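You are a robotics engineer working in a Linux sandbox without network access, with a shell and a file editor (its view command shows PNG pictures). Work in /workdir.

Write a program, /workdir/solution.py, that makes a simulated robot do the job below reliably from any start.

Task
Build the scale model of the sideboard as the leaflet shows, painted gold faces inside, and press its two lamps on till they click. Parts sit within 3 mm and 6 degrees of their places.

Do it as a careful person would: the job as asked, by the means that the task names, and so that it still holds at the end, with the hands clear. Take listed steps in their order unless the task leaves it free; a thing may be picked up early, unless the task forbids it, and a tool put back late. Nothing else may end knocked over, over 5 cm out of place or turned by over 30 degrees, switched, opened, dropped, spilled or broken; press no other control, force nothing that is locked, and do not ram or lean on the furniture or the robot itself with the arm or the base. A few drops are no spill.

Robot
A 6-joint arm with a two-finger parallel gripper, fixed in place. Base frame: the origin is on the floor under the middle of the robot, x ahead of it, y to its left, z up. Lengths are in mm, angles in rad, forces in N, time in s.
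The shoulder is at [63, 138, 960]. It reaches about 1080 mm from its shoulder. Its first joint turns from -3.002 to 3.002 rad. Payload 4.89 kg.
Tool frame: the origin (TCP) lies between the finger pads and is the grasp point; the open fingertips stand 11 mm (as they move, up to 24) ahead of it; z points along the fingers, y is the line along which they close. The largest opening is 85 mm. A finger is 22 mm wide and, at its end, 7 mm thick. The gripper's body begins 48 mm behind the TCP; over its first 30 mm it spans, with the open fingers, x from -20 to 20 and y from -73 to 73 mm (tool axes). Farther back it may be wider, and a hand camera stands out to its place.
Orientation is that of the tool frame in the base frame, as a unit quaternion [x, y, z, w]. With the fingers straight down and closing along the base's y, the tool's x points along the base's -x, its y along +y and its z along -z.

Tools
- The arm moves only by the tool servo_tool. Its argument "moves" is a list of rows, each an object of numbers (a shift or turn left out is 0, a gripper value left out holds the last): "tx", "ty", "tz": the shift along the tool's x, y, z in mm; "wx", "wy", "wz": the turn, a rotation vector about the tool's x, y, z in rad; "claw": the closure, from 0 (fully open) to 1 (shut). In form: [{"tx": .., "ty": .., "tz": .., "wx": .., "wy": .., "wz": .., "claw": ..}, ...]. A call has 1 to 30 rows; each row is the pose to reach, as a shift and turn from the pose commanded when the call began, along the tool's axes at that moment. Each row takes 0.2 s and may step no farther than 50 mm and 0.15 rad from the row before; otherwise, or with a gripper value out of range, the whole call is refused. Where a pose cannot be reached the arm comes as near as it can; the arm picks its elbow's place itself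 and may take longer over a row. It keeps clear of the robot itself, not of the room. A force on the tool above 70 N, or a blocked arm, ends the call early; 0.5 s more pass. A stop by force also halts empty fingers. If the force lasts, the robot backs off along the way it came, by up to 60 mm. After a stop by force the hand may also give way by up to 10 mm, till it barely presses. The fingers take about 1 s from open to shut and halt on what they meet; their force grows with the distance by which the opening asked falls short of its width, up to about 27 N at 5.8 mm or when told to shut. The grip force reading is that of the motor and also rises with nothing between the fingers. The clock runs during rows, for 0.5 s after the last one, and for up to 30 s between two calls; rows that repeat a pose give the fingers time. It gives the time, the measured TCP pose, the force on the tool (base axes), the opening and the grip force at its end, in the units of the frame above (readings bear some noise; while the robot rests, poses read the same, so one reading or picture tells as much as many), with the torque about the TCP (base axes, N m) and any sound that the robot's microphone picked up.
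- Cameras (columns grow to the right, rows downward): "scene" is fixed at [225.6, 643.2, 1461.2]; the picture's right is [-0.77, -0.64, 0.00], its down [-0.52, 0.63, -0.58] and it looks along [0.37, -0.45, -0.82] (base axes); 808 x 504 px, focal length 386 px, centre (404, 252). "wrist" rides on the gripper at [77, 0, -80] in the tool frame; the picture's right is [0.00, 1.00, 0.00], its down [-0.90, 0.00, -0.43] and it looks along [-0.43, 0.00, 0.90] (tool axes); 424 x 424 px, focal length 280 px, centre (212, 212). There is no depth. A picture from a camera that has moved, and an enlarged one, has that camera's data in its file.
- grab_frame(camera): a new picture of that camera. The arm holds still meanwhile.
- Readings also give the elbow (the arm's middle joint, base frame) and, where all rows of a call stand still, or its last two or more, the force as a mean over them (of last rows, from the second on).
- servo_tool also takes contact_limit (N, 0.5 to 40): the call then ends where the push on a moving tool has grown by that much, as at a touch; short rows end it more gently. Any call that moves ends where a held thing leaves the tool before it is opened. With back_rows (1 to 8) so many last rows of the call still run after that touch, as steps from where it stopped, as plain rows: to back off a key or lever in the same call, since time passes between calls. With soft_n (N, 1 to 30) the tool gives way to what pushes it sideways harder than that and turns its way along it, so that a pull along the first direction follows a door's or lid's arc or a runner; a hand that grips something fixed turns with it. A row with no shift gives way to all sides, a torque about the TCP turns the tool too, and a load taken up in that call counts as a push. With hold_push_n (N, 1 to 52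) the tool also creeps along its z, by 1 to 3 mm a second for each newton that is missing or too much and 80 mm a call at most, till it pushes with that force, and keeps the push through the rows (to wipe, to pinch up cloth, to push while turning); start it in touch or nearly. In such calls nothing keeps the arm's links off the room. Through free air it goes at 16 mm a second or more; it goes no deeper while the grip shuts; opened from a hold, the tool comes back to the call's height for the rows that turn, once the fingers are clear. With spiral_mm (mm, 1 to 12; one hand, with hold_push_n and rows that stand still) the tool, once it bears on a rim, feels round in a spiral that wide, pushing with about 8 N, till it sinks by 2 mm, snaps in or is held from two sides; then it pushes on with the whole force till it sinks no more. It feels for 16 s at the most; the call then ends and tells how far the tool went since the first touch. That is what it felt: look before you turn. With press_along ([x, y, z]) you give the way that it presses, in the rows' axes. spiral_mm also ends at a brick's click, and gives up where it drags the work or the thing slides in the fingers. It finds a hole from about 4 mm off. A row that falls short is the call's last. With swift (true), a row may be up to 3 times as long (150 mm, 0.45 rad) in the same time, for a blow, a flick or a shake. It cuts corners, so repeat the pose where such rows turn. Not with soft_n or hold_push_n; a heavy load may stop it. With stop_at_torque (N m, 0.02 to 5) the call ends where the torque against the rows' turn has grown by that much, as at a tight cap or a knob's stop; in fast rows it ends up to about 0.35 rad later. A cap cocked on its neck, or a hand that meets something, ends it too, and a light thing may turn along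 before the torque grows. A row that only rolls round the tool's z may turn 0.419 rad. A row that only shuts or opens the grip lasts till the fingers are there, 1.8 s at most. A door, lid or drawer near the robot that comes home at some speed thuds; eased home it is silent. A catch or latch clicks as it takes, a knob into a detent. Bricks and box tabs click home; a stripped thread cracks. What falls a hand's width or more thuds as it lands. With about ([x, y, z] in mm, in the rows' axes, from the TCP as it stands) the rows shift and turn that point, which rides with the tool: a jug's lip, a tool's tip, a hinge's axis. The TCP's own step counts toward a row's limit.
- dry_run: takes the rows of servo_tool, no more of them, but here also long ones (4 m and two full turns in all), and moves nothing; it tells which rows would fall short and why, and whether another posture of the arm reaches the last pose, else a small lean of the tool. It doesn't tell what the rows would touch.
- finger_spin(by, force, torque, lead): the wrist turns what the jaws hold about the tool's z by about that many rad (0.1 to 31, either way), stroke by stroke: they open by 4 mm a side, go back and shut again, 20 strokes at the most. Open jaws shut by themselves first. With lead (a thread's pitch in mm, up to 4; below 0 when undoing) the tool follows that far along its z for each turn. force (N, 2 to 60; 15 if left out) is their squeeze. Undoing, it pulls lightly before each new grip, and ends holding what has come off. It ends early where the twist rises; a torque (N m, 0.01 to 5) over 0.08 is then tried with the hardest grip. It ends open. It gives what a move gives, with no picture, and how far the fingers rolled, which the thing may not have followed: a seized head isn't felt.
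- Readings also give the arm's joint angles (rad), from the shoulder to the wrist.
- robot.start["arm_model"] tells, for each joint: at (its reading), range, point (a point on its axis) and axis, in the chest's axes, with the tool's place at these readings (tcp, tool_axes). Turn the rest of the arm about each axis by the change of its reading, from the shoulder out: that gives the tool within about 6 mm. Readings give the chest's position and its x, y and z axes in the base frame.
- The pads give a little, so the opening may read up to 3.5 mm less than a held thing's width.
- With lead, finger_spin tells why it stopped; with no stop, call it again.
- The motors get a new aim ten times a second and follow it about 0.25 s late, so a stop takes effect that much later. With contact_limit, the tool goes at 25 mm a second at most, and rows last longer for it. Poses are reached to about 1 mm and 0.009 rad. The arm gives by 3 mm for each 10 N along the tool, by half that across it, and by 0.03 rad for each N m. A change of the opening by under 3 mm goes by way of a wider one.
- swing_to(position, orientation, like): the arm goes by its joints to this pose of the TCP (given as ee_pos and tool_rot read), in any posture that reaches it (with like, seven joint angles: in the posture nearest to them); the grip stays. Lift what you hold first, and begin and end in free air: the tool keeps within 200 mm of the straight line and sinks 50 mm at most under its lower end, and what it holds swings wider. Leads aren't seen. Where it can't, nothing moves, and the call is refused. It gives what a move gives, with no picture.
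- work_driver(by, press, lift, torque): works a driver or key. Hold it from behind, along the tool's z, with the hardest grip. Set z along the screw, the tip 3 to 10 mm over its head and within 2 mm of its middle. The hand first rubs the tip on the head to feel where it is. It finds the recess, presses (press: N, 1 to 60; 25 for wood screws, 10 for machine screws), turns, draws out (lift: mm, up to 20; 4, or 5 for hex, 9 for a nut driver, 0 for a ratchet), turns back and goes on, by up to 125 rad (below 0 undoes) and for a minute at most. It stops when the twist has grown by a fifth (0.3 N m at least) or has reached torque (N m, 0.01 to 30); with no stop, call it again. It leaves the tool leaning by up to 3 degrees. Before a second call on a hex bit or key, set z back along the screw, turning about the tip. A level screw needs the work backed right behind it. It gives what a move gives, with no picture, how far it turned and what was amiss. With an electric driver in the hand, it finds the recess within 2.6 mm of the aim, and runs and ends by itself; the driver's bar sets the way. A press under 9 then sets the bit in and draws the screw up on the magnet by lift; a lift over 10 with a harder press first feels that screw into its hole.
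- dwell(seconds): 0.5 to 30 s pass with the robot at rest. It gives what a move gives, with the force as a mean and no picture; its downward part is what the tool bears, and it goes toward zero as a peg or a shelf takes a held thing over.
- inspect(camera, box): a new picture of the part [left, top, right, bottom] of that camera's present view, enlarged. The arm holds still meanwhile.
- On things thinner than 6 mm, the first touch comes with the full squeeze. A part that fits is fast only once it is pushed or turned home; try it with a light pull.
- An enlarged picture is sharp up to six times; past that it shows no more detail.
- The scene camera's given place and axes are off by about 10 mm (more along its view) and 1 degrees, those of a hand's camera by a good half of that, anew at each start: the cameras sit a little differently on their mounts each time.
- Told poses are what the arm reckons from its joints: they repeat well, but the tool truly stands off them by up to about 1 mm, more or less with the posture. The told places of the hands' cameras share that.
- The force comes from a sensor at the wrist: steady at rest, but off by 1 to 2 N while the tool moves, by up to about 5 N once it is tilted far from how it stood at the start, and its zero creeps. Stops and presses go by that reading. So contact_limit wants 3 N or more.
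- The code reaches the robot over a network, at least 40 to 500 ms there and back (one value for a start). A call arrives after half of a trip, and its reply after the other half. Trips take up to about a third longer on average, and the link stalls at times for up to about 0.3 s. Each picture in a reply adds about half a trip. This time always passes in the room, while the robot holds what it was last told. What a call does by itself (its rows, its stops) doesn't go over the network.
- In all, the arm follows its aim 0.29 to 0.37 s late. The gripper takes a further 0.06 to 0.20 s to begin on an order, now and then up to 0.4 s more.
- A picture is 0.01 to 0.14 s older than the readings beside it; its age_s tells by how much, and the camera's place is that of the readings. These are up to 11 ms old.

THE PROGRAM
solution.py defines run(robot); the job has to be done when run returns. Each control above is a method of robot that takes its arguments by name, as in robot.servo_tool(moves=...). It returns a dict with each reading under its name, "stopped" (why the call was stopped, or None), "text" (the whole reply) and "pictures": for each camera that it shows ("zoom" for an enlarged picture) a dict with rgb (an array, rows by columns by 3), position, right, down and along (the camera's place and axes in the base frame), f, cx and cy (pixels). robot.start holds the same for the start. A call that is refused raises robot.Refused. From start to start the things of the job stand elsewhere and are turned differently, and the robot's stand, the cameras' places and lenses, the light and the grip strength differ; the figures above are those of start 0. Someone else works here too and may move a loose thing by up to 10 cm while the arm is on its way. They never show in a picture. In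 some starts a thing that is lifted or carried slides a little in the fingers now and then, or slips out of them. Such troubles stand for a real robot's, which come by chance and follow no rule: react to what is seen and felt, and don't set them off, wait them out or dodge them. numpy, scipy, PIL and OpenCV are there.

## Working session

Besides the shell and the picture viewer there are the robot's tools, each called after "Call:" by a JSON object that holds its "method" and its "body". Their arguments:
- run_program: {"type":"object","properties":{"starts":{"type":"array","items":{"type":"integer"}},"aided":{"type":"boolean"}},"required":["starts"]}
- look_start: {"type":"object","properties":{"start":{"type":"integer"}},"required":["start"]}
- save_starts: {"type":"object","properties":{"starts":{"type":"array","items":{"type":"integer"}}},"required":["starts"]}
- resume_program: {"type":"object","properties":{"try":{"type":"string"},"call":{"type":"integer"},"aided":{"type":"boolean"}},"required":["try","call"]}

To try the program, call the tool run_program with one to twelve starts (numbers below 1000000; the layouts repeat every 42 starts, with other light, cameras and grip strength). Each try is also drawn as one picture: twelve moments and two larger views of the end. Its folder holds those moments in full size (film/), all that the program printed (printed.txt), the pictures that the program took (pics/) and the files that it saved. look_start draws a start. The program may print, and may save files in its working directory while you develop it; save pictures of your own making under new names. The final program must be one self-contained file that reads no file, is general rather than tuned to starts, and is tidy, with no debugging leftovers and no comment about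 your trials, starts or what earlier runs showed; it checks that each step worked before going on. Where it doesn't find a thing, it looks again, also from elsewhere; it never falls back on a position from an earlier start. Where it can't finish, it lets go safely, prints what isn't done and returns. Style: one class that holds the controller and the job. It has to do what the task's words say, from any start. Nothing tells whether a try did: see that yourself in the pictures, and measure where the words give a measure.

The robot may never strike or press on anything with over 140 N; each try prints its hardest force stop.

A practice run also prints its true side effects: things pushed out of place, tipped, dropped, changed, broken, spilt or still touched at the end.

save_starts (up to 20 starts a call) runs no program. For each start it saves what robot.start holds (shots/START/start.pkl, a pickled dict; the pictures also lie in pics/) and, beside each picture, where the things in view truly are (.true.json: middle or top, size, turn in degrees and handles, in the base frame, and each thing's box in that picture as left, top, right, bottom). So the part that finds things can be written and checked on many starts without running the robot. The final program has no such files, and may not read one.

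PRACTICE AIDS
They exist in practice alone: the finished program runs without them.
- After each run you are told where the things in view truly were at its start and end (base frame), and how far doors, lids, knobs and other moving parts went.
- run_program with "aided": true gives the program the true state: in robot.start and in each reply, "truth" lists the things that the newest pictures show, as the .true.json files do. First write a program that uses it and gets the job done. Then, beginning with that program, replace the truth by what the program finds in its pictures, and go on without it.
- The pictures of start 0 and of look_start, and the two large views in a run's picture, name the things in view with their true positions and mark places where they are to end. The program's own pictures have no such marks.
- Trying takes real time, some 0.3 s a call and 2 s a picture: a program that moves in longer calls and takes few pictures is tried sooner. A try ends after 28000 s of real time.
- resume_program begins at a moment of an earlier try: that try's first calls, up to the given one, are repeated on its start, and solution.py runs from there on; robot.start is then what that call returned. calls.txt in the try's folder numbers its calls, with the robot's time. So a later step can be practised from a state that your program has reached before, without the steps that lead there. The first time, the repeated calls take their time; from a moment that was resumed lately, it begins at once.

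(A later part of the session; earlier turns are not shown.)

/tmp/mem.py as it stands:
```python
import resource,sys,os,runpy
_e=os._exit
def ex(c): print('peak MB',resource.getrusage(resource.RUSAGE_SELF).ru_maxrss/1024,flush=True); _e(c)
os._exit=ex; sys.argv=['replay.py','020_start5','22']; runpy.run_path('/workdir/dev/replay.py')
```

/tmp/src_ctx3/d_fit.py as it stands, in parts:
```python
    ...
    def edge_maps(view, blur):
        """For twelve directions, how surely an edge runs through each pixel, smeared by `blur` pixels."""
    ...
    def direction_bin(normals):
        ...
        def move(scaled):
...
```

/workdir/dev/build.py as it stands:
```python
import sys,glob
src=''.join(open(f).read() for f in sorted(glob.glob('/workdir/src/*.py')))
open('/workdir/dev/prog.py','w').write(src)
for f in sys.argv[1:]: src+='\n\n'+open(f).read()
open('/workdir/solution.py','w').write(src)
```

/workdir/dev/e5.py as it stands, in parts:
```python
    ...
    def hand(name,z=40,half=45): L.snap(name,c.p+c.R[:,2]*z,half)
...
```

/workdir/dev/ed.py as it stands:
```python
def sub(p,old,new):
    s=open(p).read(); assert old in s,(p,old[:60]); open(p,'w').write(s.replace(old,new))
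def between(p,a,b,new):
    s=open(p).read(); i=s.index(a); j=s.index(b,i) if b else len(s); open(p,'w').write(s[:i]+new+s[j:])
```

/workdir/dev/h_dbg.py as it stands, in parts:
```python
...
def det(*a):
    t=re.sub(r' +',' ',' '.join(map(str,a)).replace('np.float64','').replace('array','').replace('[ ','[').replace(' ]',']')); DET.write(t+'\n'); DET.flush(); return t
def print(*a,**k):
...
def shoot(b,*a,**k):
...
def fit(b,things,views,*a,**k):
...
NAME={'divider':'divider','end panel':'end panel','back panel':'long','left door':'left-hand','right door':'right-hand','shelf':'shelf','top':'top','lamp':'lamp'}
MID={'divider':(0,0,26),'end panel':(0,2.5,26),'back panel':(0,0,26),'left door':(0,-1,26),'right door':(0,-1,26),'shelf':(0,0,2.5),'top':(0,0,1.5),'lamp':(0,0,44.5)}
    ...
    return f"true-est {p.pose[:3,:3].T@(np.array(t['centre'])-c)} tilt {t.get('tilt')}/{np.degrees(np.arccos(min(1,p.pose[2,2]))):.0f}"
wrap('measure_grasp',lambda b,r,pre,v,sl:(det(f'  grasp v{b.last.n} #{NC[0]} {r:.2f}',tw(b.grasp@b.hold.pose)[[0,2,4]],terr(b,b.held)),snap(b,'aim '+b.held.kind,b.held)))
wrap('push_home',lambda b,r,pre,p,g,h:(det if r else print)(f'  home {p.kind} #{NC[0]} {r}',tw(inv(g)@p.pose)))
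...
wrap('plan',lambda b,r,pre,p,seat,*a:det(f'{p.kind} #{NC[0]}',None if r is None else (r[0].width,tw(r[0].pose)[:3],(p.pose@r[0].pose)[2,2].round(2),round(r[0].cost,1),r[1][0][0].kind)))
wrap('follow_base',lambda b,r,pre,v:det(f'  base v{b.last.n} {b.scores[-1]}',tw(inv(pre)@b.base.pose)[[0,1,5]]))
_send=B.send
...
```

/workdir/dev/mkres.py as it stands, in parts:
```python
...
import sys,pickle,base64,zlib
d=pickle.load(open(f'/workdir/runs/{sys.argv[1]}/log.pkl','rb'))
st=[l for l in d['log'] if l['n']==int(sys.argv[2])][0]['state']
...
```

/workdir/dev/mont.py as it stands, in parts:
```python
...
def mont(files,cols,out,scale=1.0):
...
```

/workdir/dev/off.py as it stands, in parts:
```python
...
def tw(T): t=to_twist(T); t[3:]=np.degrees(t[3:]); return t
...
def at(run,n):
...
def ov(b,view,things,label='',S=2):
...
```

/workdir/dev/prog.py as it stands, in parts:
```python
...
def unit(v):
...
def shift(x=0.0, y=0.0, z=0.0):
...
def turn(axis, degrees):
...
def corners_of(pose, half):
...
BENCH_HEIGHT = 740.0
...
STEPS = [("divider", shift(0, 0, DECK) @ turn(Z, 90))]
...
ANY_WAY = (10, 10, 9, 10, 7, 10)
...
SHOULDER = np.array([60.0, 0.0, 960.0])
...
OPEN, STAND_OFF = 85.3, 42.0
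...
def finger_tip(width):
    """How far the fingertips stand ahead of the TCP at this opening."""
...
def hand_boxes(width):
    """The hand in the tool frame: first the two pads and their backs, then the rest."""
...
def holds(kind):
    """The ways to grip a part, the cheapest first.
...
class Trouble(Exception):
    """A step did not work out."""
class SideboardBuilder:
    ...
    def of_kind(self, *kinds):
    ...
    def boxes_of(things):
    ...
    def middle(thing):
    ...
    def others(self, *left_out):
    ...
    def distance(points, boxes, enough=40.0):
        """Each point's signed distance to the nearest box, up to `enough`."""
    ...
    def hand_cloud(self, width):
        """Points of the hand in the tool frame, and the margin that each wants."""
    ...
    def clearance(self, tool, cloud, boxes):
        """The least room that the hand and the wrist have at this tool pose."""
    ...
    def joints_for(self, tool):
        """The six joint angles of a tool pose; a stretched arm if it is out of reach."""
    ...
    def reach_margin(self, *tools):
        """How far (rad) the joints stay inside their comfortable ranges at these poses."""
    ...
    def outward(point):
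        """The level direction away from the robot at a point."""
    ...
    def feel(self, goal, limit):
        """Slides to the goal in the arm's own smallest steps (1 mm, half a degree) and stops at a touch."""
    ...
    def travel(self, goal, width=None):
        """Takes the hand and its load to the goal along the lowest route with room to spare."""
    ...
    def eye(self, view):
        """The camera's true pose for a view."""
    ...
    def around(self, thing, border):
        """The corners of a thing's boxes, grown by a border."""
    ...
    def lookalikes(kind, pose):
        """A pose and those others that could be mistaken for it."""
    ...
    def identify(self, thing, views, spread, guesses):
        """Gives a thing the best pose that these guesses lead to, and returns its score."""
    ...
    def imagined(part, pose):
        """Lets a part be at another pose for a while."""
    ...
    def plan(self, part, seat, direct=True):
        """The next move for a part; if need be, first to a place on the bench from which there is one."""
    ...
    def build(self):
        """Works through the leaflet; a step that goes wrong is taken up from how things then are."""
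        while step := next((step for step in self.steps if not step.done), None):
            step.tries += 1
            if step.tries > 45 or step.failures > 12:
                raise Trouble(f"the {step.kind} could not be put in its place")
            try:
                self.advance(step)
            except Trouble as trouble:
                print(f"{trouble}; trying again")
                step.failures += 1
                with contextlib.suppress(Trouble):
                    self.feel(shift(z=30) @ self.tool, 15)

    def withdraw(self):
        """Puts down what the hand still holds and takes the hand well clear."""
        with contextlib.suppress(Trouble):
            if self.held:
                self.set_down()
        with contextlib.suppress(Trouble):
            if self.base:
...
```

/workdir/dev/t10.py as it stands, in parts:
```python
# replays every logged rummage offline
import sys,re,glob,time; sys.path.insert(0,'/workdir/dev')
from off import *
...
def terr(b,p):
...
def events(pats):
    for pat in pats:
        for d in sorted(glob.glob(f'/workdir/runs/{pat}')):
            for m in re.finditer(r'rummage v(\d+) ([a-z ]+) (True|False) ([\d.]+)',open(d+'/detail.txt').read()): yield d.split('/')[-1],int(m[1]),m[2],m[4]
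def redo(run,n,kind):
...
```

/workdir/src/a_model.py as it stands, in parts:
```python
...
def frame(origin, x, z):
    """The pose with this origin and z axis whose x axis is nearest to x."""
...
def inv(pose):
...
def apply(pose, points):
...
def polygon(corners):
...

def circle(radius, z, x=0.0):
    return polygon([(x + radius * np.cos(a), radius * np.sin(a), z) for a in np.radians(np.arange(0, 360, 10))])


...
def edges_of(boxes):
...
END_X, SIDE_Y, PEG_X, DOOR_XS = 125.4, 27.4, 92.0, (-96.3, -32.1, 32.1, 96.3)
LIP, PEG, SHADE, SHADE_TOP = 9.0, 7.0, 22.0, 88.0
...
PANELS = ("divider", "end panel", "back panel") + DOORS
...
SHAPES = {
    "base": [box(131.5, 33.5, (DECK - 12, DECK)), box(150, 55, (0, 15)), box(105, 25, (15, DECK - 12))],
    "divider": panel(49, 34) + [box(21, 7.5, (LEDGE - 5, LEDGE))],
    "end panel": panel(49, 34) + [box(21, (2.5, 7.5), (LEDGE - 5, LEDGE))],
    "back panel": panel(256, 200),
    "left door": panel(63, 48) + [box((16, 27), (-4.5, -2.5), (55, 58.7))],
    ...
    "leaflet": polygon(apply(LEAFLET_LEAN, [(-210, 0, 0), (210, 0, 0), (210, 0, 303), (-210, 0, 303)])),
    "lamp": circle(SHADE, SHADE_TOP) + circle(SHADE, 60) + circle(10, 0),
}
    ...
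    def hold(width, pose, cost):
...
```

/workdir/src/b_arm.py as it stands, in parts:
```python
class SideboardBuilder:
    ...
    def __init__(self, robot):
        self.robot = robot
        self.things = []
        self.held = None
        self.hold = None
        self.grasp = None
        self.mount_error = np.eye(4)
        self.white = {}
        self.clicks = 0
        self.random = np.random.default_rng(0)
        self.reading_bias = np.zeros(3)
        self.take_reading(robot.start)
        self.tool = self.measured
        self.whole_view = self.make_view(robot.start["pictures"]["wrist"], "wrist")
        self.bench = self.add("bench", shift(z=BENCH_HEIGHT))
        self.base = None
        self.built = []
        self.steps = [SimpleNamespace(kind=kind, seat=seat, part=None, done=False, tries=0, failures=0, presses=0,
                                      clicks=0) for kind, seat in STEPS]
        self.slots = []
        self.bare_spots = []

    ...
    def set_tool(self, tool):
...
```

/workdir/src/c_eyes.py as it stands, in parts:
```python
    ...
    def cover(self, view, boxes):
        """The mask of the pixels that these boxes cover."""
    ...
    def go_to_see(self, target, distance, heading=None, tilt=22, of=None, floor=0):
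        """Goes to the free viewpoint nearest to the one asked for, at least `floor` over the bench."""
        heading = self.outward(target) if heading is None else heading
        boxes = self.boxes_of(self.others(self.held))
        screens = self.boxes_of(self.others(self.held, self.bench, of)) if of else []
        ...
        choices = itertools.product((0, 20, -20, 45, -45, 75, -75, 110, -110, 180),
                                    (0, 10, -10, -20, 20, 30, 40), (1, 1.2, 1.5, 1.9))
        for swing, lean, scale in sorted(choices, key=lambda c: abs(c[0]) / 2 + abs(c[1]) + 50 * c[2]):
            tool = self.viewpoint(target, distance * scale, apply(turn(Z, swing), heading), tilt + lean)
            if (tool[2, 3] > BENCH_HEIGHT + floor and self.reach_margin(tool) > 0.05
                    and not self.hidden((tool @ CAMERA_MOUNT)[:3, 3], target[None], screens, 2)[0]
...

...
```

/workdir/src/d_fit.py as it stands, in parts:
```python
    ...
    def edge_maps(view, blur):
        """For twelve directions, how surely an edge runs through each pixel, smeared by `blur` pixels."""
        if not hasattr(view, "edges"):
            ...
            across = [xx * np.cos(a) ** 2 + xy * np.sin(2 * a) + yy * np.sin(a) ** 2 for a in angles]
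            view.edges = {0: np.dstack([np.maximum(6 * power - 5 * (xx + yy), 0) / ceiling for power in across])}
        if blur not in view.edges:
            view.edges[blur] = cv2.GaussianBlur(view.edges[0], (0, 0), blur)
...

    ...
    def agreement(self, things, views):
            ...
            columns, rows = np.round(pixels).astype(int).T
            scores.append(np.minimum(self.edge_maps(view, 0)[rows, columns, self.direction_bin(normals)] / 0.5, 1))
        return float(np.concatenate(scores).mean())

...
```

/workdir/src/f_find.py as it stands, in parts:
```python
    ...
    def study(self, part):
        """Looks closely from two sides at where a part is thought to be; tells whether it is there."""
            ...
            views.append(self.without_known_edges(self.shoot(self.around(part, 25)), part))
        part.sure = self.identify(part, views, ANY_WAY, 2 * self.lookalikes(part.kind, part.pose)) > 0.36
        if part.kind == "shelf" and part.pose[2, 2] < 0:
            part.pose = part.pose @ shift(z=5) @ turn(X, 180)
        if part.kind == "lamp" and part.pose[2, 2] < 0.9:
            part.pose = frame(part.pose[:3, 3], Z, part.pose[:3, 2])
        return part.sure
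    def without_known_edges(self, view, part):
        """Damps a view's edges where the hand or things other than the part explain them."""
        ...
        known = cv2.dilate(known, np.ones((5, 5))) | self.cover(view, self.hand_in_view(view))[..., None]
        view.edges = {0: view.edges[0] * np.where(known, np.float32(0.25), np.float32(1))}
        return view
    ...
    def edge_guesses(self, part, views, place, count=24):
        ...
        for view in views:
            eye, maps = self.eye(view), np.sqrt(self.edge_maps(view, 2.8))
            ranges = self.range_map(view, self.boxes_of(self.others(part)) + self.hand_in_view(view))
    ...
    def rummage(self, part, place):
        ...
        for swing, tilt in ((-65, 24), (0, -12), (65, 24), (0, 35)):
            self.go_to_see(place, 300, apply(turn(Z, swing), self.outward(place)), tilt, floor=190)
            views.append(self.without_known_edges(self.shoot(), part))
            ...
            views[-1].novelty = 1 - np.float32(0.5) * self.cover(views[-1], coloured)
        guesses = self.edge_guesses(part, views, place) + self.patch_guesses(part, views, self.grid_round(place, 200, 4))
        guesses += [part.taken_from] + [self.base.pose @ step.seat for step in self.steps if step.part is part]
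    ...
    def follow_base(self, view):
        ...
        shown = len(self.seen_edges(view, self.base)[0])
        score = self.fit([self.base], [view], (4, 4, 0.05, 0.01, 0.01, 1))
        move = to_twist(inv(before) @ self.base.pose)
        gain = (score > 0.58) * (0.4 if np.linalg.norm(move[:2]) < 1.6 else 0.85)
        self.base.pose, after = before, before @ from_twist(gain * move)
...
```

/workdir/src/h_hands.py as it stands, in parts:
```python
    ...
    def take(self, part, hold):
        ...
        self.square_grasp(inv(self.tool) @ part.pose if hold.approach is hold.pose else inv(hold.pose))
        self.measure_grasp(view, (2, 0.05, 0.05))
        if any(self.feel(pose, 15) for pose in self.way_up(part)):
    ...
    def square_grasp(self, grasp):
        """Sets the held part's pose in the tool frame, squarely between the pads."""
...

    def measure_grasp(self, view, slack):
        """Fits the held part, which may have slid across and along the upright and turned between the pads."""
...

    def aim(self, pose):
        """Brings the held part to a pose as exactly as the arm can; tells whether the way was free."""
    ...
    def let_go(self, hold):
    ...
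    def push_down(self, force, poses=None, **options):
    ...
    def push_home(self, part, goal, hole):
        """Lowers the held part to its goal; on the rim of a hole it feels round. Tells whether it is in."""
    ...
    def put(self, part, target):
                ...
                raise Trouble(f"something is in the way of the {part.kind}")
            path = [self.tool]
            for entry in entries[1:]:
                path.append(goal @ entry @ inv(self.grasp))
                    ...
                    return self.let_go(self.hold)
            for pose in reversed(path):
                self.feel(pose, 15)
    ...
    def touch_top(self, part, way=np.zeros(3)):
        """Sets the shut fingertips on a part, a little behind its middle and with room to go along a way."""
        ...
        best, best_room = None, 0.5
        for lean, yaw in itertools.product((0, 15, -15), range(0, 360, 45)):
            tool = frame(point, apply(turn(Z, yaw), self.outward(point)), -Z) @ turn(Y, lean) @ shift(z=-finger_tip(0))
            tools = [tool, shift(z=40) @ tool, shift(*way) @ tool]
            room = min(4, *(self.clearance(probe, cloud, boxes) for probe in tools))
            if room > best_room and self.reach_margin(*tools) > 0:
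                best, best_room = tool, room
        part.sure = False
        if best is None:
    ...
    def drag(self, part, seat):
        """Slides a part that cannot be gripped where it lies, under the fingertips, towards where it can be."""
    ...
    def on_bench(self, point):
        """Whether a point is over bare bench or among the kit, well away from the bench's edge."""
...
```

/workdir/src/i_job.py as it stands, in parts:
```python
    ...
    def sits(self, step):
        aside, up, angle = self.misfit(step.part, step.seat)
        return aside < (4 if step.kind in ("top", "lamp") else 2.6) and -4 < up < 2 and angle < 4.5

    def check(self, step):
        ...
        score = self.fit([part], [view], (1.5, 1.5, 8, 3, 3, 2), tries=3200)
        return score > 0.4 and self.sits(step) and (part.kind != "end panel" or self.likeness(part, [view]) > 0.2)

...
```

```bash
cd /workdir; python3 - <<'E'
import sys; sys.path.insert(0,'dev')
from ed import *
sub('src/a_model.py','''def circle(radius, z, x=0.0):
    return polygon([(x + radius * np.cos(a), radius * np.sin(a), z) for a in np.radians(np.arange(0, 360, 10))])''','''def circle(radius, z, x=0.0, sides=36):
    return polygon([(x + radius * np.cos(a), radius * np.sin(a), z) for a in np.arange(sides) * 2 * np.pi / sides])''')
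sub('src/a_model.py','''    "lamp": circle(SHADE, SHADE_TOP)''','''    "top": edges_of(SHAPES["top"][:2])
           + [line for x in (-PEG_X, PEG_X) for line in circle(1.25, 5 + PEG, x, 24) + circle(2.5, 5, x, 16)],
    "lamp": circle(SHADE, SHADE_TOP)''')
# compact edge maps
between('src/d_fit.py','            view.edges = {0: np.dstack','        if blur not in view.edges','''            maps = np.dstack([np.maximum(6 * power - 5 * (xx + yy), 0) / ceiling for power in across])
            view.edges = {0: np.round(255 * np.minimum(maps, 1)).astype(np.uint8)}
''')
sub('src/d_fit.py','how surely an edge runs through each pixel, smeared','how surely (0 to 255) an edge runs through each pixel, smeared')
sub('src/d_fit.py','self.direction_bin(normals)] / 0.5, 1))','self.direction_bin(normals)] / 128, 1))')
sub('src/f_find.py','view.edges = {0: view.edges[0] * np.where(known, np.float32(0.25), np.float32(1))}','view.edges = {0: np.where(known, view.edges[0] // 4, view.edges[0])}')
sub('src/f_find.py','np.sqrt(self.edge_maps(view, 2.8))','np.sqrt(self.edge_maps(view, 2.8), dtype=np.float32)')
s=open('src/d_fit.py').read().rstrip('\n')+'''

    def track(self, thing, view, near, far, about=None):
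        """Fits a thing close to where it is thought to be, and farther off only if that is clearly better."""
        start, results = thing.pose, []
        for spread, tries, bonus in ((near, 0, 0.06), (far, 3200, 0)):
            thing.pose = start
            score = self.fit([thing], [view], spread, about, tries)
            results.append((score + bonus, score, thing.pose))
        _, score, thing.pose = max(results, key=lambda result: result[0])
        return score

'''
open('src/d_fit.py','w').write(s)
sub('src/f_find.py','''        score = self.fit([self.base], [view], (4, 4, 0.05, 0.01, 0.01, 1))
''','''        score = self.track(self.base, view, (0.6, 0.6, 0.05, 0.01, 0.01, 0.3), (5, 5, 0.05, 0.01, 0.01, 1.5))
''')
sub('src/f_find.py','(0.4 if np.linalg.norm(move[:2]) < 1.6 else 0.85)','(0.5 if np.linalg.norm(move[:2]) < 1.6 else 0.9)')
between('src/h_hands.py','    def measure_grasp(','    def aim(','''    def measure_grasp(self, view, across, down, tilt):
        """Fits the held part, which may have slid this far across and down between the pads, and tilted."""
        level = np.cross(self.tool[:3, 1], Z)
        about = frame(self.tool[:3, 3], level, np.cross(level, self.tool[:3, 1]))
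        far = np.array([across, 0.3, down, 0.05, tilt, 0.05])
        score = self.track(self.held, view, np.minimum(far, [0.5, 1, 1.5, 1, 3, 1]), far, about)
        self.square_grasp(inv(self.tool) @ self.held.pose)
        self.upright_in_hand = self.tool[2, :3]
        return score

    def watch_grasp(self, slip):
        """Looks how the held part sits now. It slides downward, whichever way that was in the hand.

        A panel seen edge on shows little but how far it slid.
        """
        view = self.shoot(self.around(self.held, 15))
        if self.held.kind in PANELS and self.hold.width < 10:
            self.measure_grasp(view, 0.05, slip, 0.05)
        else:
            across = 0.5 + slip * np.linalg.norm(self.upright_in_hand - self.tool[2, :3])
            self.measure_grasp(view, min(across, slip), slip, 1.5 * slip)

''')
sub('src/h_hands.py','self.measure_grasp(view, (2, 0.05, 0.05))','self.measure_grasp(view, 2, 0.05, 0.05)')
sub('src/b_arm.py','        self.grasp = None\n','        self.grasp = None\n        self.upright_in_hand = -Z\n')
sub('dev/h_dbg.py',"lambda b,r,pre,v,sl:","lambda b,r,pre,v,*sl:")
sub('dev/h_dbg.py',"{b.scores[-1]}',tw","{max(b.scores)}',tw")
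sub('src/i_job.py','return aside < (4 if step.kind in ("top", "lamp") else 2.6)','return aside < (2.6 if step.kind in PANELS else 3.6)')
sub('src/i_job.py','return score > 0.4 and self.sits(step)','return score > (0.6 if part.kind == "shelf" else 0.45) and self.sits(step)')
E
python3 dev/build.py
cat > dev/t12.py <<'E'
# replays confirm/grasp tracking of one kind against the truth
import sys,re,glob; sys.path.insert(0,'/workdir/dev')
from t10 import *
kind=sys.argv[2]
def err(b,p):
    c=apply(p.pose,MID[p.kind]); ts=[t for t in b.truth if NAME[p.kind] in t['name']]
    t=min(ts,key=lambda t:np.linalg.norm(np.array(t['centre'])-c)); return p.pose[:3,:3].T@(np.array(t['centre'])-c)
for d in sorted(glob.glob(f'/workdir/runs/{sys.argv[1]}')):
    run=d.split('/')[-1]; txt=open(d+'/detail.txt').read()
    for m in re.finditer(r'^'+kind+r' #.*\n pre v(\d+).*\n pre v(\d+).*\n((?: +(?:grasp|base|#|home).*\n)+)',txt,re.M):
        b,v=at(run,int(m[1])); p=[s.part for s in b.steps if not s.done][0]; out=[]
        for n,sp in ((int(m[1]),6),(int(m[2]),2)):
            b2,v=at(run,n); b.truth=b2.truth; s=b.fit([p],[v],(sp,sp,0.05,0.05,0.05,0.7*sp)); out.append(f'{s:.2f}{err(b,p)[[0,2]]}')
        pose=p.pose; ns=[int(x) for x in re.findall(r'grasp v(\d+)',m[3])][:7]; hold=at(run,ns[1])[0].hold
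        for i,n in enumerate(ns):
            b2,v=at(run,n); b.truth=b2.truth; b.width=v.width
            if i==0: b.tool=b2.tool; b.held=p; b.hold=hold; b.square_grasp(inv(b.tool)@p.pose); b.measure_grasp(v,2,0.05,0.05)
            else: b.set_tool(b2.tool); b.shoot=lambda *a:v; b.watch_grasp(14 if i==1 else 9)
            out.append(str(err(b,p)[[0,2]]))
        print(run,re.sub(r' +',' ',' '.join(out)).replace('[ ','['),flush=True)
E
python3 dev/t12.py '024*' shelf > /tmp/o1 & python3 dev/t12.py '024*' top; wait; cat /tmp/o1
```

```text
024_start10 0.69[-0.8 1.5] 0.72[-0.8 1.5] [-0.8 0.5] [-0.6 0.4] [-0.7 0.6] [-0.3 0.8] [-0.8 0.9] [-0. 0.7] [-0.4 1.2]
024_start10 0.64[-0.2 0.9] 0.64[-0.4 0.9] [-0.4 0.9] [-0.4 0.9] [-1.1 0.6] [-0.5 0.4] [-0.7 1.5] [-0.1 2.1] [-0.7 2.2]
024_start10 0.67[-0.3 1.5] 0.60[-0.3 1.5] [-0.4 1.5] [-0.4 1.5] [-0.2 0.9] [-0.8 1.4] [-0.1 1.6] [-0.7 1.3] [-1. 1.3]
024_start11 0.72[0.1 2.2] 0.73[-0.1 2.2] [-0.2 2.2] [-0.1 2.3] [-0.4 2.2]
024_start12 0.63[0.3 1.3] 0.69[0.3 1.3] [0.1 0.3] [-0.2 0.7] [0.5 0.5]
024_start13 0.66[-0.2 0.9] 0.69[-0.3 0.9] [-0.5 0.9] [-0.5 0.7] [-0.2 0.2] [-0.2 0.9] [-0.3 0.8] [-0.3 0.3] [-0. 0.5]
024_start13 0.44[9.7 2. ] 0.51[9.7 2. ] [10. 2.] [9.1 0.6] [8.8 0.2] [8.6 0.8]
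024_start13 0.64[0.2 1. ] 0.63[0. 1.] [0. 1.] [-0.1 1.2] [-0.4 1.1]
024_start16 0.66[-1.5 1.3] 0.65[-1.4 1.3] [-1.5 1.3] [-1.4 -0. ] [-1. -0.] [-1.5 0.5] [-0.9 0.6]
024_start7 0.64[-0.4 1. ] 0.66[-0.3 1. ] [-0.3 1. ] [0.5 1. ] [-0.1 0.9] [-0.2 0.4] [-0.2 1.3] [-0.6 1.2] [-0.1 0.9]
024_start10 0.62[0.3 0.3] 0.67[-0. 0.3] [-0.1 1.3] [-0.9 0.8] [-0.8 1.5] [-1.4 1.1] [-0.9 0.7] [-0.8 0.8] [-0.7 1.1]
024_start10 0.71[0.5 1.5] 0.71[0.4 1.5] [-0.9 2.5] [-1.1 1.7] [-1.4 1.1] [-0.8 1. ] [-0.6 0.3] [-0.3 0.3] [-0.3 0.1]Traceback (most recent call last):
  File "/workdir/dev/t12.py", line 14, in <module>
    pose=p.pose; ns=[int(x) for x in re.findall(r'grasp v(\d+)',m[3])][:7]; hold=at(run,ns[1])[0].hold
                                                                                        ~~^^^
IndexError: list index out of range
```

```bash
cd /workdir; sed -i 's/\[:7\]; hold=at/[:8]\n        if len(ns)<2: continue\n        hold=at/; s/b.measure_grasp(v,2,0.05,0.05)/b.measure_grasp(v,2,float(sys.argv[3]),0.05)/' dev/t12.py; python3 dev/t12.py '024*' shelf 0.05 > /tmp/o1 & python3 dev/t12.py '024*' shelf 1.5; wait; echo; cat /tmp/o1 | cut -d' ' -f6-
```

```text
024_start10 0.62[0.3 0.3] 0.67[-0. 0.3] [-0.2 1.7] [-0.9 0.8] [-0.8 1.5] [-1.4 1.1] [-0.9 0.7] [-0.8 0.8] [-0.7 1.1]
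024_start10 0.71[0.5 1.5] 0.71[0.4 1.5] [-0.5 2.1] [-1. 1.6] [-1.4 1.1] [-0.8 1. ] [-0.6 0.3] [-0.3 0.3] [-0.3 0.1] [-0.9 0.4]
024_start10 0.65[0. 0.3] 0.62[-0.2 0.3] [-0.4 1.9] [-1.2 1.8]
024_start10 0.80[-0.2 0.6] 0.74[-0.3 0.5] [-0.6 0.9] [-0.1 1.5] [0.4 1.2] [0.9 1.4]
024_start11 0.60[0.4 0.7] 0.63[1. 0.7] [-1. 2.7] [-0.5 1.9] [-0.6 1.2] [-0.5 0.9] [-0.8 0.7]
024_start11 0.65[-0.3 1.8] 0.68[-0.8 1.8] [-1. 2.1] [-0.8 2.1] [-0.7 2.7] [0. -0.1] [-0.8 1.2] [-0.6 1.7]
024_start12 0.68[-0.1 0.1] 0.71[-0.2 0.2] [-0.4 1.4] [-0.5 0.3] [-0.6 0.6] [-0.3 0.9]
024_start12 0.68[-0.2 1.1] 0.67[-1. 1.1] [-1.1 1.9] [-0.2 1.3] [-0. 0.9] [0.2 0.4]
024_start13 0.63[-1.2 -0.1] 0.60[-0.6 -0.1] [-0.5 1.6] [-1.3 0.2] [-0.6 0.3] [-0.8 0.3] [-1. 0.9] [-0.4 1.2]
024_start13 0.67[-0.2 1. ] 0.73[-0.9 1. ] [-1.9 2.2] [-1.5 1. ] [-1.7 0.6] [-1.4 1. ] [-1.2 0. ] [-0.8 0.2]
024_start16 0.62[-0.5 -0.9] 0.53[-1. -0.9] [-0.9 0.3] [-1.9 -0.3] [-2.1 0.1] [-3.4 -1.5] [-3.5 -1.7] [-3. -1.3]
024_start16 0.66[-0.8 0.5] 0.72[-0.2 0.5] [-0.5 1. ] [-1.9 0.2] [-1.5 -0.5] [-0.3 -0.3] [-1.3 0.2] [-1.5 -0.1]
024_start7 0.64[-1.5 0.5] 0.66[-1. 0.5] [-1.4 1.5] [-0.9 0.6] [-1.5 1.3] [-0.6 -0. ] [-3.3 -6.7] [-1.9 -1.3]
024_start7 0.70[-0.7 0.9] 0.75[-1.1 0.9] [-1.9 1.9] [-0.5 0.8] [-0.8 0.4] [0.4 -0.1] [-0.5 -0.2] [0.2 0.4]

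[-0.1 1.3] [-0.9 0.8] [-0.8 1.5] [-1.4 1.1] [-0.9 0.7] [-0.8 0.8] [-0.7 1.1]
[-0.9 2.5] [-1.1 1.7] [-1.4 1.1] [-0.8 1. ] [-0.6 0.3] [-0.3 0.3] [-0.3 0.1] [-0.9 0.4]
[-0.5 1.3] [-1.3 1.3]
[-0.3 0.2] [0.1 1. ] [0.5 0.7] [0.9 1.3]
[0.6 1.7] [-0.8 2.6] [-1.3 2.9] [-1.4 3.1] [-1.6 2.8]
[-0.9 1.8] [-0.8 2.1] [-0.7 2.7] [0. -0.1] [-0.8 1.2] [-0.6 1.7]
[-0.3 1.2] [-0.5 0.3] [-0.6 0.6] [-0.3 0.9]
[-1.3 2.1] [-0.2 1.3] [-0. 0.9] [0.2 0.4]
[-0.4 0.9] [-1.3 0.2] [-0.6 0.3] [-0.8 0.3] [-1. 0.9] [-0.4 1.2]
1. ] [-1.9 2. ] [-1.5 1. ] [-1.7 0.6] [-1.4 1. ] [-1.2 0. ] [-0.8 0.2]
[-0.7 -0.9] [-1.9 -0.5] [-2. 0.] [-3.4 -1.5] [-3.5 -1.7] [-3. -1.3]
[-0.6 1.5] [-1.9 0.3] [-1.5 -0.4] [-0.3 -0.3] [-1.3 0.2] [-1.5 -0.1]
[-1.4 1.5] [-0.9 0.6] [-1.5 1.3] [-0.6 -0. ] [-3.3 -6.7] [-1.9 -1.3]
[-1.9 1.9] [-0.5 0.8] [-0.8 0.4] [0.4 -0.2] [-0.6 -0.2] [0.2 0.5]
```

```bash
cd /workdir; python3 - <<'E'
import sys; sys.path.insert(0,'dev')
from ed import *
between('src/h_hands.py','            path = [self.tool]\n','            for pose in reversed','''            path = [self.tool] + [goal @ entry @ inv(self.grasp) for entry in entries[1:]]
            done = len(list(itertools.takewhile(lambda pose: not self.feel(pose, 6), path[1:])))
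            if done == len(path) - 1 and (not hole or not done or self.aim(goal @ entries[-1])):
                if self.push_home(part, goal, hole):
                    return self.let_go(self.hold)
''')
sub('src/h_hands.py','for pose in reversed(path):','for pose in reversed(path[:done + 1]):')
E
grep -n -E "divider" runs/024_start14/detail.txt | cut -c1-150 | head; cat > /tmp/a.py <<'E'
import sys; sys.path.insert(0,'/workdir/dev')
from off import *
from collections import Counter
b,v=at('024_start14',19); p=b.of_kind('divider')[0]; p.lost=False
print(tw(inv(b.base.pose)@p.pose),b.middle(p),b.outward(b.middle(p)),p.pose[:3,:3].round(2).tolist())
for h in holds('divider'):
    tool=p.pose@h.approach
    if tool[2,2]>=-0.45: continue
    if min((apply(tool,b.hand_cloud(w)[0])[:,2]-b.hand_cloud(w)[1]).min() for w in (h.width,h.opening))<740.5: continue
    opened=[tool@shift(z=-STAND_OFF*s) for s in (1,.6,.3,0)]
    r=b.reach_margin(*opened,shift(z=35)@tool)
    if r>-0.29:
        bl=[t.kind for t in b.others(p,b.bench) if min(b.clearance(pr,b.hand_cloud(h.opening),b.boxes_of([t])) for pr in opened)<0.5]
        print(h.width,tool[:3,2].round(2).tolist(),round(r,2),b.joints_for(tool).round(2).tolist(),bl)
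E
python3 dev/build.py; python3 /tmp/a.py | sed 's/np.float64//' | awk 'NR<2 || NR%3==0' | cut -c1-170
```

```text
18: id divider [0.38, 0.29, 0.26, 0.25]
33: divider [416. 60.7 3.7 -169.7 91.7] False
34: id divider [0.47, 0.37, 0.34, 0.34]
35: study v18 divider True 0.47 [415.6 62.6 5.8 -170.5 95.7] true-est [2.7 4.6 -3.] tilt 98/96
36:divider #39 None
37:divider #39 ((49.0), ([0. , 20.4, 14.7]), (-0.72), 7.8, 'bench')
38:the fingers cannot get at the divider; trying again
51:Stopped: the divider could not be put in its place. Not done: divider, end panel, end panel, shelf, shelf, back panel, left door, left door, right 
[ 415.6   62.6    5.8   10.5 -128.4 -116.2] [1032.5  226.6  741.6] [ 1.   0.2 -0. ] [[-0.82, 0.06, 0.57], [0.58, 0.08, 0.81], [0.0, 1.0, -0.1]]
```

```bash
cd /workdir; cat > /tmp/a.py <<'E'
import sys; sys.path.insert(0,'/workdir/dev')
from off import *
from mont import mont
b,v=at('024_start14',19); p=b.of_kind('divider')[0]; p.lost=False
ims=[ov(b,view('024_start14',n),[p]+b.others(p)) for n in (8,17,18)]
mont(ims,3,'/tmp/m.png',0.5)
for n in (8,17,18):
    e=b.eye(view('024_start14',n)); print(e[:3,3]-b.middle(p))
c=np.array([1026,222,747.5]); R=shift(*c)@turn(Z,144)
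for tilt,spin in ((98,0),(-98,0),(98,180),(-98,180)):
    p.pose=R@turn(Z,spin)@turn(X,tilt)@shift(z=-26)
    print(b.fit([p],[view('024_start14',n) for n in (17,18)],(1,1,1,2,2,2)),p.pose[:3,2])
E
python3 /tmp/a.py
```

```text
[-279.4  -95.5  412.4]
[-134.1    9.9  192.1]
[ -46.2 -171.7   81.7]
0.6876909069548872 [ 0.6  0.8 -0.1]
0.20624701242829827 [-0.6 -0.8 -0.1]
0.21733361164122136 [-0.6 -0.8 -0.2]
0.6876909069548872 [ 0.6  0.8 -0.1]
```

View /tmp/m.png

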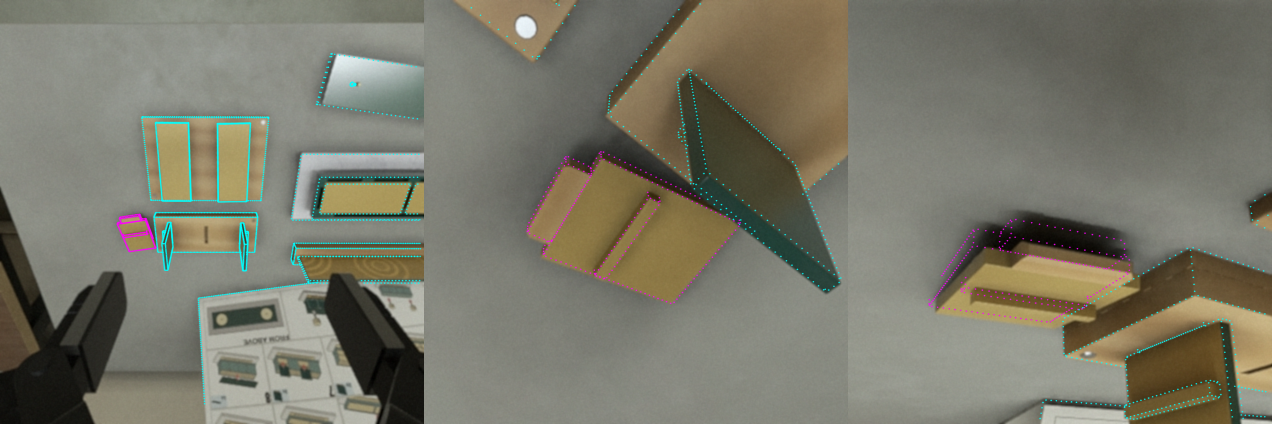

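```bash
cd /workdir; python3 - <<'E'
import sys; sys.path.insert(0,'dev')
from ed import *
between('src/f_find.py','        part.sure = self.identify(part, views, ANY_WAY, 2 *','        if part.kind == "shelf"','''        self.identify(part, views, ANY_WAY, 2 * self.lookalikes(part.kind, part.pose))
        rays = [unit(self.middle(part) - self.eye(view)[:3, 3]) for view in views] + [part.pose[:3, 0]]
        nearby = [part.pose] + [shift(*length * ray) @ part.pose for ray in rays for length in (-11, -5, 5, 11)]
        part.sure = self.identify(part, views, (4, 4, 4, 4, 4, 4), nearby) > 0.36
''')
between('src/f_find.py','            self.go_to_see(place, 300','        guesses = self.edge_guesses','''            with contextlib.suppress(Trouble):
                self.go_to_see(place, 300, apply(turn(Z, swing), self.outward(place)), tilt, floor=190)
                views.append(self.without_known_edges(self.shoot(), part))
        if not views:
            return False
        coloured = self.boxes_of(self.others(part, self.bench, self.base)) + self.boxes_of([self.base])[:1]
        for view in views:
            view.novelty = 1 - np.float32(0.5) * self.cover(view, coloured)
''')
sub('src/c_eyes.py','(0, 10, -10, -20, 20, 30, 40)','(0, 10, -10, -20, 20, 30, 40, 55)')
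sub('src/c_eyes.py','if (tool[2, 3] > BENCH_HEIGHT + floor and self.reach_margin','if (tilt + lean < 70 and tool[2, 3] > BENCH_HEIGHT + floor and self.reach_margin')
between('src/h_hands.py','        for lean, yaw in itertools.product((0, 15, -15)','            tools = [tool','''        for lean, yaw in itertools.product((0, 15, -15, 28, -28, 40, -40, 52, -52), range(0, 360, 20)):
            tool = (frame(point, apply(turn(Z, yaw), self.outward(point)), -Z) @ turn(Y, lean)
                    @ shift(11 * np.sign(lean), 0, -finger_tip(0)))
''')
sub('src/h_hands.py','''            room = min(4, *(self.clearance(probe, cloud, boxes) for probe in tools))
            if room > best_room and self.reach_margin(*tools) > 0:
                best, best_room = tool, room
''','''            if best_room < 4 and self.reach_margin(*tools) > 0:
                room = min(self.clearance(probe, cloud, boxes) for probe in tools)
                if room > best_room:
                    best, best_room = tool, room
''')
E
python3 dev/build.py; cat > /tmp/a.py <<'E'
import sys,time; sys.path.insert(0,'/workdir/dev')
from t10 import *
b,v=at('024_start14',18); p=b.of_kind('divider')[0]; p.lost=False
it=iter([view('024_start14',n) for n in (17,18)]); b.go_to_see=lambda *a,**k:None; b.shoot=lambda *a:next(it)
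t=time.time(); print(b.study(p),terr(b,p),time.time()-t); print(b.plan(p,STEPS[0][1]))
def trav(T,w=None): print('travel',T[:3,2].round(2).tolist(),(apply(T,b.hand_cloud(0)[0])[:,2].min()-740)); b.tool=T
b.travel=trav; b.feel=lambda *a:None; b.push_down=lambda *a:None
for i in range(4):
    p0=p.pose; b.drag(p,STEPS[0][1]); print(b.base.pose[:3,:3].T@(p.pose-p0)[:3,3]/.6); m=b.plan(p,STEPS[0][1]); print(m and (m[0].width,m[1][0][0].kind))
    if m: break
E
python3 /tmp/a.py
```

```text
True err 0.9 tilt 98/98 5.78983736038208
NoneTraceback (most recent call last):
  File "/tmp/a.py", line 9, in <module>
    p0=p.pose; b.drag(p,STEPS[0][1]); print(b.base.pose[:3,:3].T@(p.pose-p0)[:3,3]/.6); m=b.plan(p,STEPS[0][1]); print(m and (m[0].width,m[1][0][0].kind))
               ~~~~~~^^^^^^^^^^^^^^^
  File "/workdir/dev/prog.py", line 1499, in drag
    self.touch_top(part, way)
    ~~~~~~~~~~~~~~^^^^^^^^^^^
  File "/workdir/dev/prog.py", line 1472, in touch_top
    raise Trouble(f"the fingers cannot get at the {part.kind}")
prog.Trouble: the fingers cannot get at the divider
```

```bash
cd /workdir; cat > /tmp/a.py <<'E'
import sys,time; sys.path.insert(0,'/workdir/dev')
from t10 import *
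b,v=at('024_start14',18); p=b.of_kind('divider')[0]; p.lost=False
p.pose=shift(1026,222,747.5)@turn(Z,144)@turn(X,98)@shift(z=-26)
_t=b.touch_top
def tt(part,way):
    print('way',b.base.pose[:3,:3].T@way)
    skin = apply(part.pose, b.skin(SHAPES[part.kind], 3)); point = b.middle(part) - way / 5
    point[2] = skin[np.linalg.norm(skin[:, :2] - point[:2], axis=1) < 13, 2].max()
    for lean in (28,-28,40,-40,52,-52):
        o=[]
        for yaw in range(0,360,20):
            tool = (frame(point, apply(turn(Z, yaw), b.outward(point)), -Z) @ turn(Y, lean) @ shift(11 * np.sign(lean), 0, -finger_tip(0)))
            tools = [tool, shift(z=40) @ tool, shift(*way) @ tool]
            r=[round(b.reach_margin(t),2) for t in tools]
            if r[0]>-0.29: o.append((yaw,r,round(min(b.clearance(q,b.hand_cloud(0),b.boxes_of(b.others(p))) for q in tools))))
        print(lean,str(o).replace('np.float64','').replace('(','').replace(')',''))
    raise SystemExit
b.touch_top=tt; b.drag(p,STEPS[0][1])
E
python3 /tmp/a.py
```

```text
way [19.9  1.7  0. ]
28 [0, [-0.06, -0.06, -0.05], -7, 20, [0.26, 0.26, 0.14], -7, 40, [0.07, 0.05, -0.23], -7, 320, [0.02, 0.01, -0.3], -3, 340, [0.03, 0.03, 0.01], -6]
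-28 [140, [0.02, 0.01, -0.3], -3, 160, [0.24, 0.24, 0.12], -6, 180, [0.31, 0.3, 0.2], -7, 200, [0.26, 0.26, 0.14], -7, 220, [0.07, 0.05, -0.23], -7]
40 [0, [-0.07, -0.07, -0.06], -7, 20, [0.26, 0.26, 0.28], -7, 40, [0.33, 0.33, 0.22], -7, 60, [-0.16, -0.18, -0.3], 6, 320, [0.28, 0.29, 0.18], -7, 340, [0.01, 0.01, -0.0], -7]
-40 [140, [0.28, 0.29, 0.18], -7, 160, [0.43, 0.49, 0.39], -7, 180, [0.46, 0.52, 0.42], -7, 200, [0.45, 0.5, 0.41], -7, 220, [0.33, 0.33, 0.22], -7, 240, [-0.16, -0.18, -0.3], 6]
52 [0, [-0.09, -0.09, -0.08], -7, 20, [0.2, 0.2, 0.21], -7, 40, [0.16, 0.16, 0.16], -1, 60, [0.01, 0.01, -0.3], 17, 300, [-0.26, -0.12, -0.3], -7, 320, [0.29, 0.29, 0.27], -7, 340, [-0.02, -0.02, -0.03], -7]
-52 [120, [-0.26, -0.12, -0.3], -12, 140, [0.31, 0.36, 0.28], -12, 160, [0.4, 0.47, 0.37], -7, 180, [0.43, 0.5, 0.41], -7, 200, [0.42, 0.43, 0.39], -7, 220, [0.16, 0.16, 0.16], -1, 240, [0.01, 0.01, -0.3], 1]
```

```bash
cd /workdir; python3 - <<'E'
import sys; sys.path.insert(0,'dev')
from ed import *
between('src/h_hands.py','    def touch_top(','    def on_bench','''    def fingertips_on(self, part, way):
        """The tool pose with the shut fingertips on a part and room to go along a way; None if there is none."""
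        skin = apply(part.pose, self.skin(SHAPES[part.kind], 3))
        point = self.middle(part) - way / 5
        point[2] = skin[np.linalg.norm(skin[:, :2] - point[:2], axis=1) < 13, 2].max()
        boxes, cloud = self.boxes_of(self.others(part)), self.hand_cloud(0)
        pads = np.concatenate([corners_of(*pad) for pad in hand_boxes(0)[:2]])
        for lean, yaw, roll in itertools.product((0, 15, 28, 40, 50), range(0, 360, 15), range(0, 360, 90)):
            tool = frame(np.zeros(3), apply(turn(Z, yaw), self.outward(point)), -Z) @ turn(Y, lean) @ turn(Z, roll)
            tips = apply(tool, pads)
            tool = shift(*point - tips[tips[:, 2] < tips[:, 2].min() + 0.1].mean(0)) @ tool
            tools = [tool, shift(z=40) @ tool, shift(*way) @ tool]
            if self.reach_margin(*tools) > 0 and all(self.clearance(probe, cloud, boxes) > 2 for probe in tools):
                return tool
        return None

    def touch(self, part, tool):
        part.sure = False
        if tool is None:
            part.dead_ends.append(self.middle(part))
            part.lost = True
            raise Trouble(f"the fingers cannot get at the {part.kind}")
        self.travel(shift(z=40) @ tool, 0)
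        self.feel(shift(z=-10) @ tool, 4)

    def press(self, part):
        """Presses on a part that stands over its place but is not home."""
        self.touch(part, self.fingertips_on(part, np.zeros(3)))
        self.push_down(35 if part.kind == "lamp" else 10)
        self.feel(shift(z=30) @ self.tool, 15)

    def free_ways(self, part):
        """The shifts by which a part can slide over the bench, first those that end roomy, near and in easy reach."""
        boxes = self.boxes_of(self.others(part, self.bench))
        skin = apply(part.pose, self.skin(SHAPES[part.kind], 5)) + 2.5 * Z
        tightest, ways = min(self.distance(skin, boxes).min(), 1) - 1, []
        for heading in (apply(turn(Z, yaw), X) for yaw in range(0, 360, 15)):
            ways += itertools.takewhile(
                lambda way: self.distance(skin + way, boxes).min() > tightest and self.on_bench(self.middle(part) + way),
                (length * heading for length in range(15, 181, 15)))
        return sorted(ways, key=lambda way: 0.12 * np.linalg.norm(way) - self.distance(skin + way, boxes).mean()
                      + 0.3 * max(0, np.linalg.norm((self.middle(part) + way - SHOULDER)[:2]) - 830))

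    def drag(self, part, seat):
        """Slides a part that cannot be gripped where it lies, under the fingertips, towards where it can be."""
        def helps(way):
            with self.imagined(part, shift(*way) @ part.pose):
                return self.plan(part, seat) is not None

        ways, tool = self.free_ways(part)[:60:3], None
        for way in itertools.chain(filter(helps, ways), ways):
            stroke = unit(way) * min(np.linalg.norm(way), 45)
            if (tool := self.fingertips_on(part, stroke)) is not None:
                break
        self.touch(part, tool)
        self.push_down(6)
        self.push_down(6, self.between(self.tool, shift(*stroke) @ self.tool, 3))
        part.pose = shift(*0.6 * stroke) @ part.pose
        self.feel(shift(z=30) @ self.tool, 15)

''')
E
python3 dev/build.py; cat > /tmp/a.py <<'E'
import sys,time; sys.path.insert(0,'/workdir/dev')
from t10 import *
b,v=at('024_start14',18); p=b.of_kind('divider')[0]; p.lost=False
p.pose=shift(1026,222,747.5)@turn(Z,144)@turn(X,98)@shift(z=-26)
def trav(T,w=None): print('travel',T[:3,2].round(2).tolist(),(apply(T,b.hand_cloud(0)[0])[:,2].min()-740)); b.tool=T
b.travel=trav; b.feel=lambda *a:None; b.push_down=lambda *a:None
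for i in range(6):
    t=time.time(); p0=p.pose; b.drag(p,STEPS[0][1]); print(b.base.pose[:3,:3].T@(p.pose-p0)[:3,3]/.6,time.time()-t); m=b.plan(p,STEPS[0][1]); print(m and (m[0].width,m[1][0][0].kind))
    if m: break
E
python3 /tmp/a.py
```

```text
travel [0.41, 0.22, -0.88] 54.92701051556173
[ 11.5 -43.5   0. ] 1.653315544128418
(np.float64(49.0), 'bench')
```

```bash
cd /workdir
python3 dev/build.py dev/h_dbg.py; python3 /tmp/mem.py; tail -3 /tmp/rep/detail.txt | cut -c1-120; grep -E "^ (top|lamp|shelf) \[| id (top|lamp)" /tmp/rep/detail.txt | cut -c1-100
```

```text
peak MB 394.70703125
 pre v20 0.52 [432. 11.1 7.3 -116.3 88.2]
 grasp v21 #49 0.50 [-0.2 0.2 0.2] true-est [0.1 -0.3 1.5] tilt 87/88
 grasp v22 #52 0.58 [0.3 1. 3.6] true-est [0.3 -0.2 0.4] tilt 1/4
 id top [0.45, 0.44, 0.27, 0.27]
 id lamp [0.66, 0.66, 0.47, 0.47]
 id lamp [0.47, 0.47, 0.0]
 shelf [244.5 -40.3 14.5 -90.1 0.5] True
 shelf [335.4 -39.7 13.6 -90. 0.2] True
 top [ 35. -141.1 9. 5. 0.1] False
 lamp [-418.7 161. 0.3 90.1 0.3] True
 lamp [-293.2 -46.5 0.6 89.9 0.2] False
```

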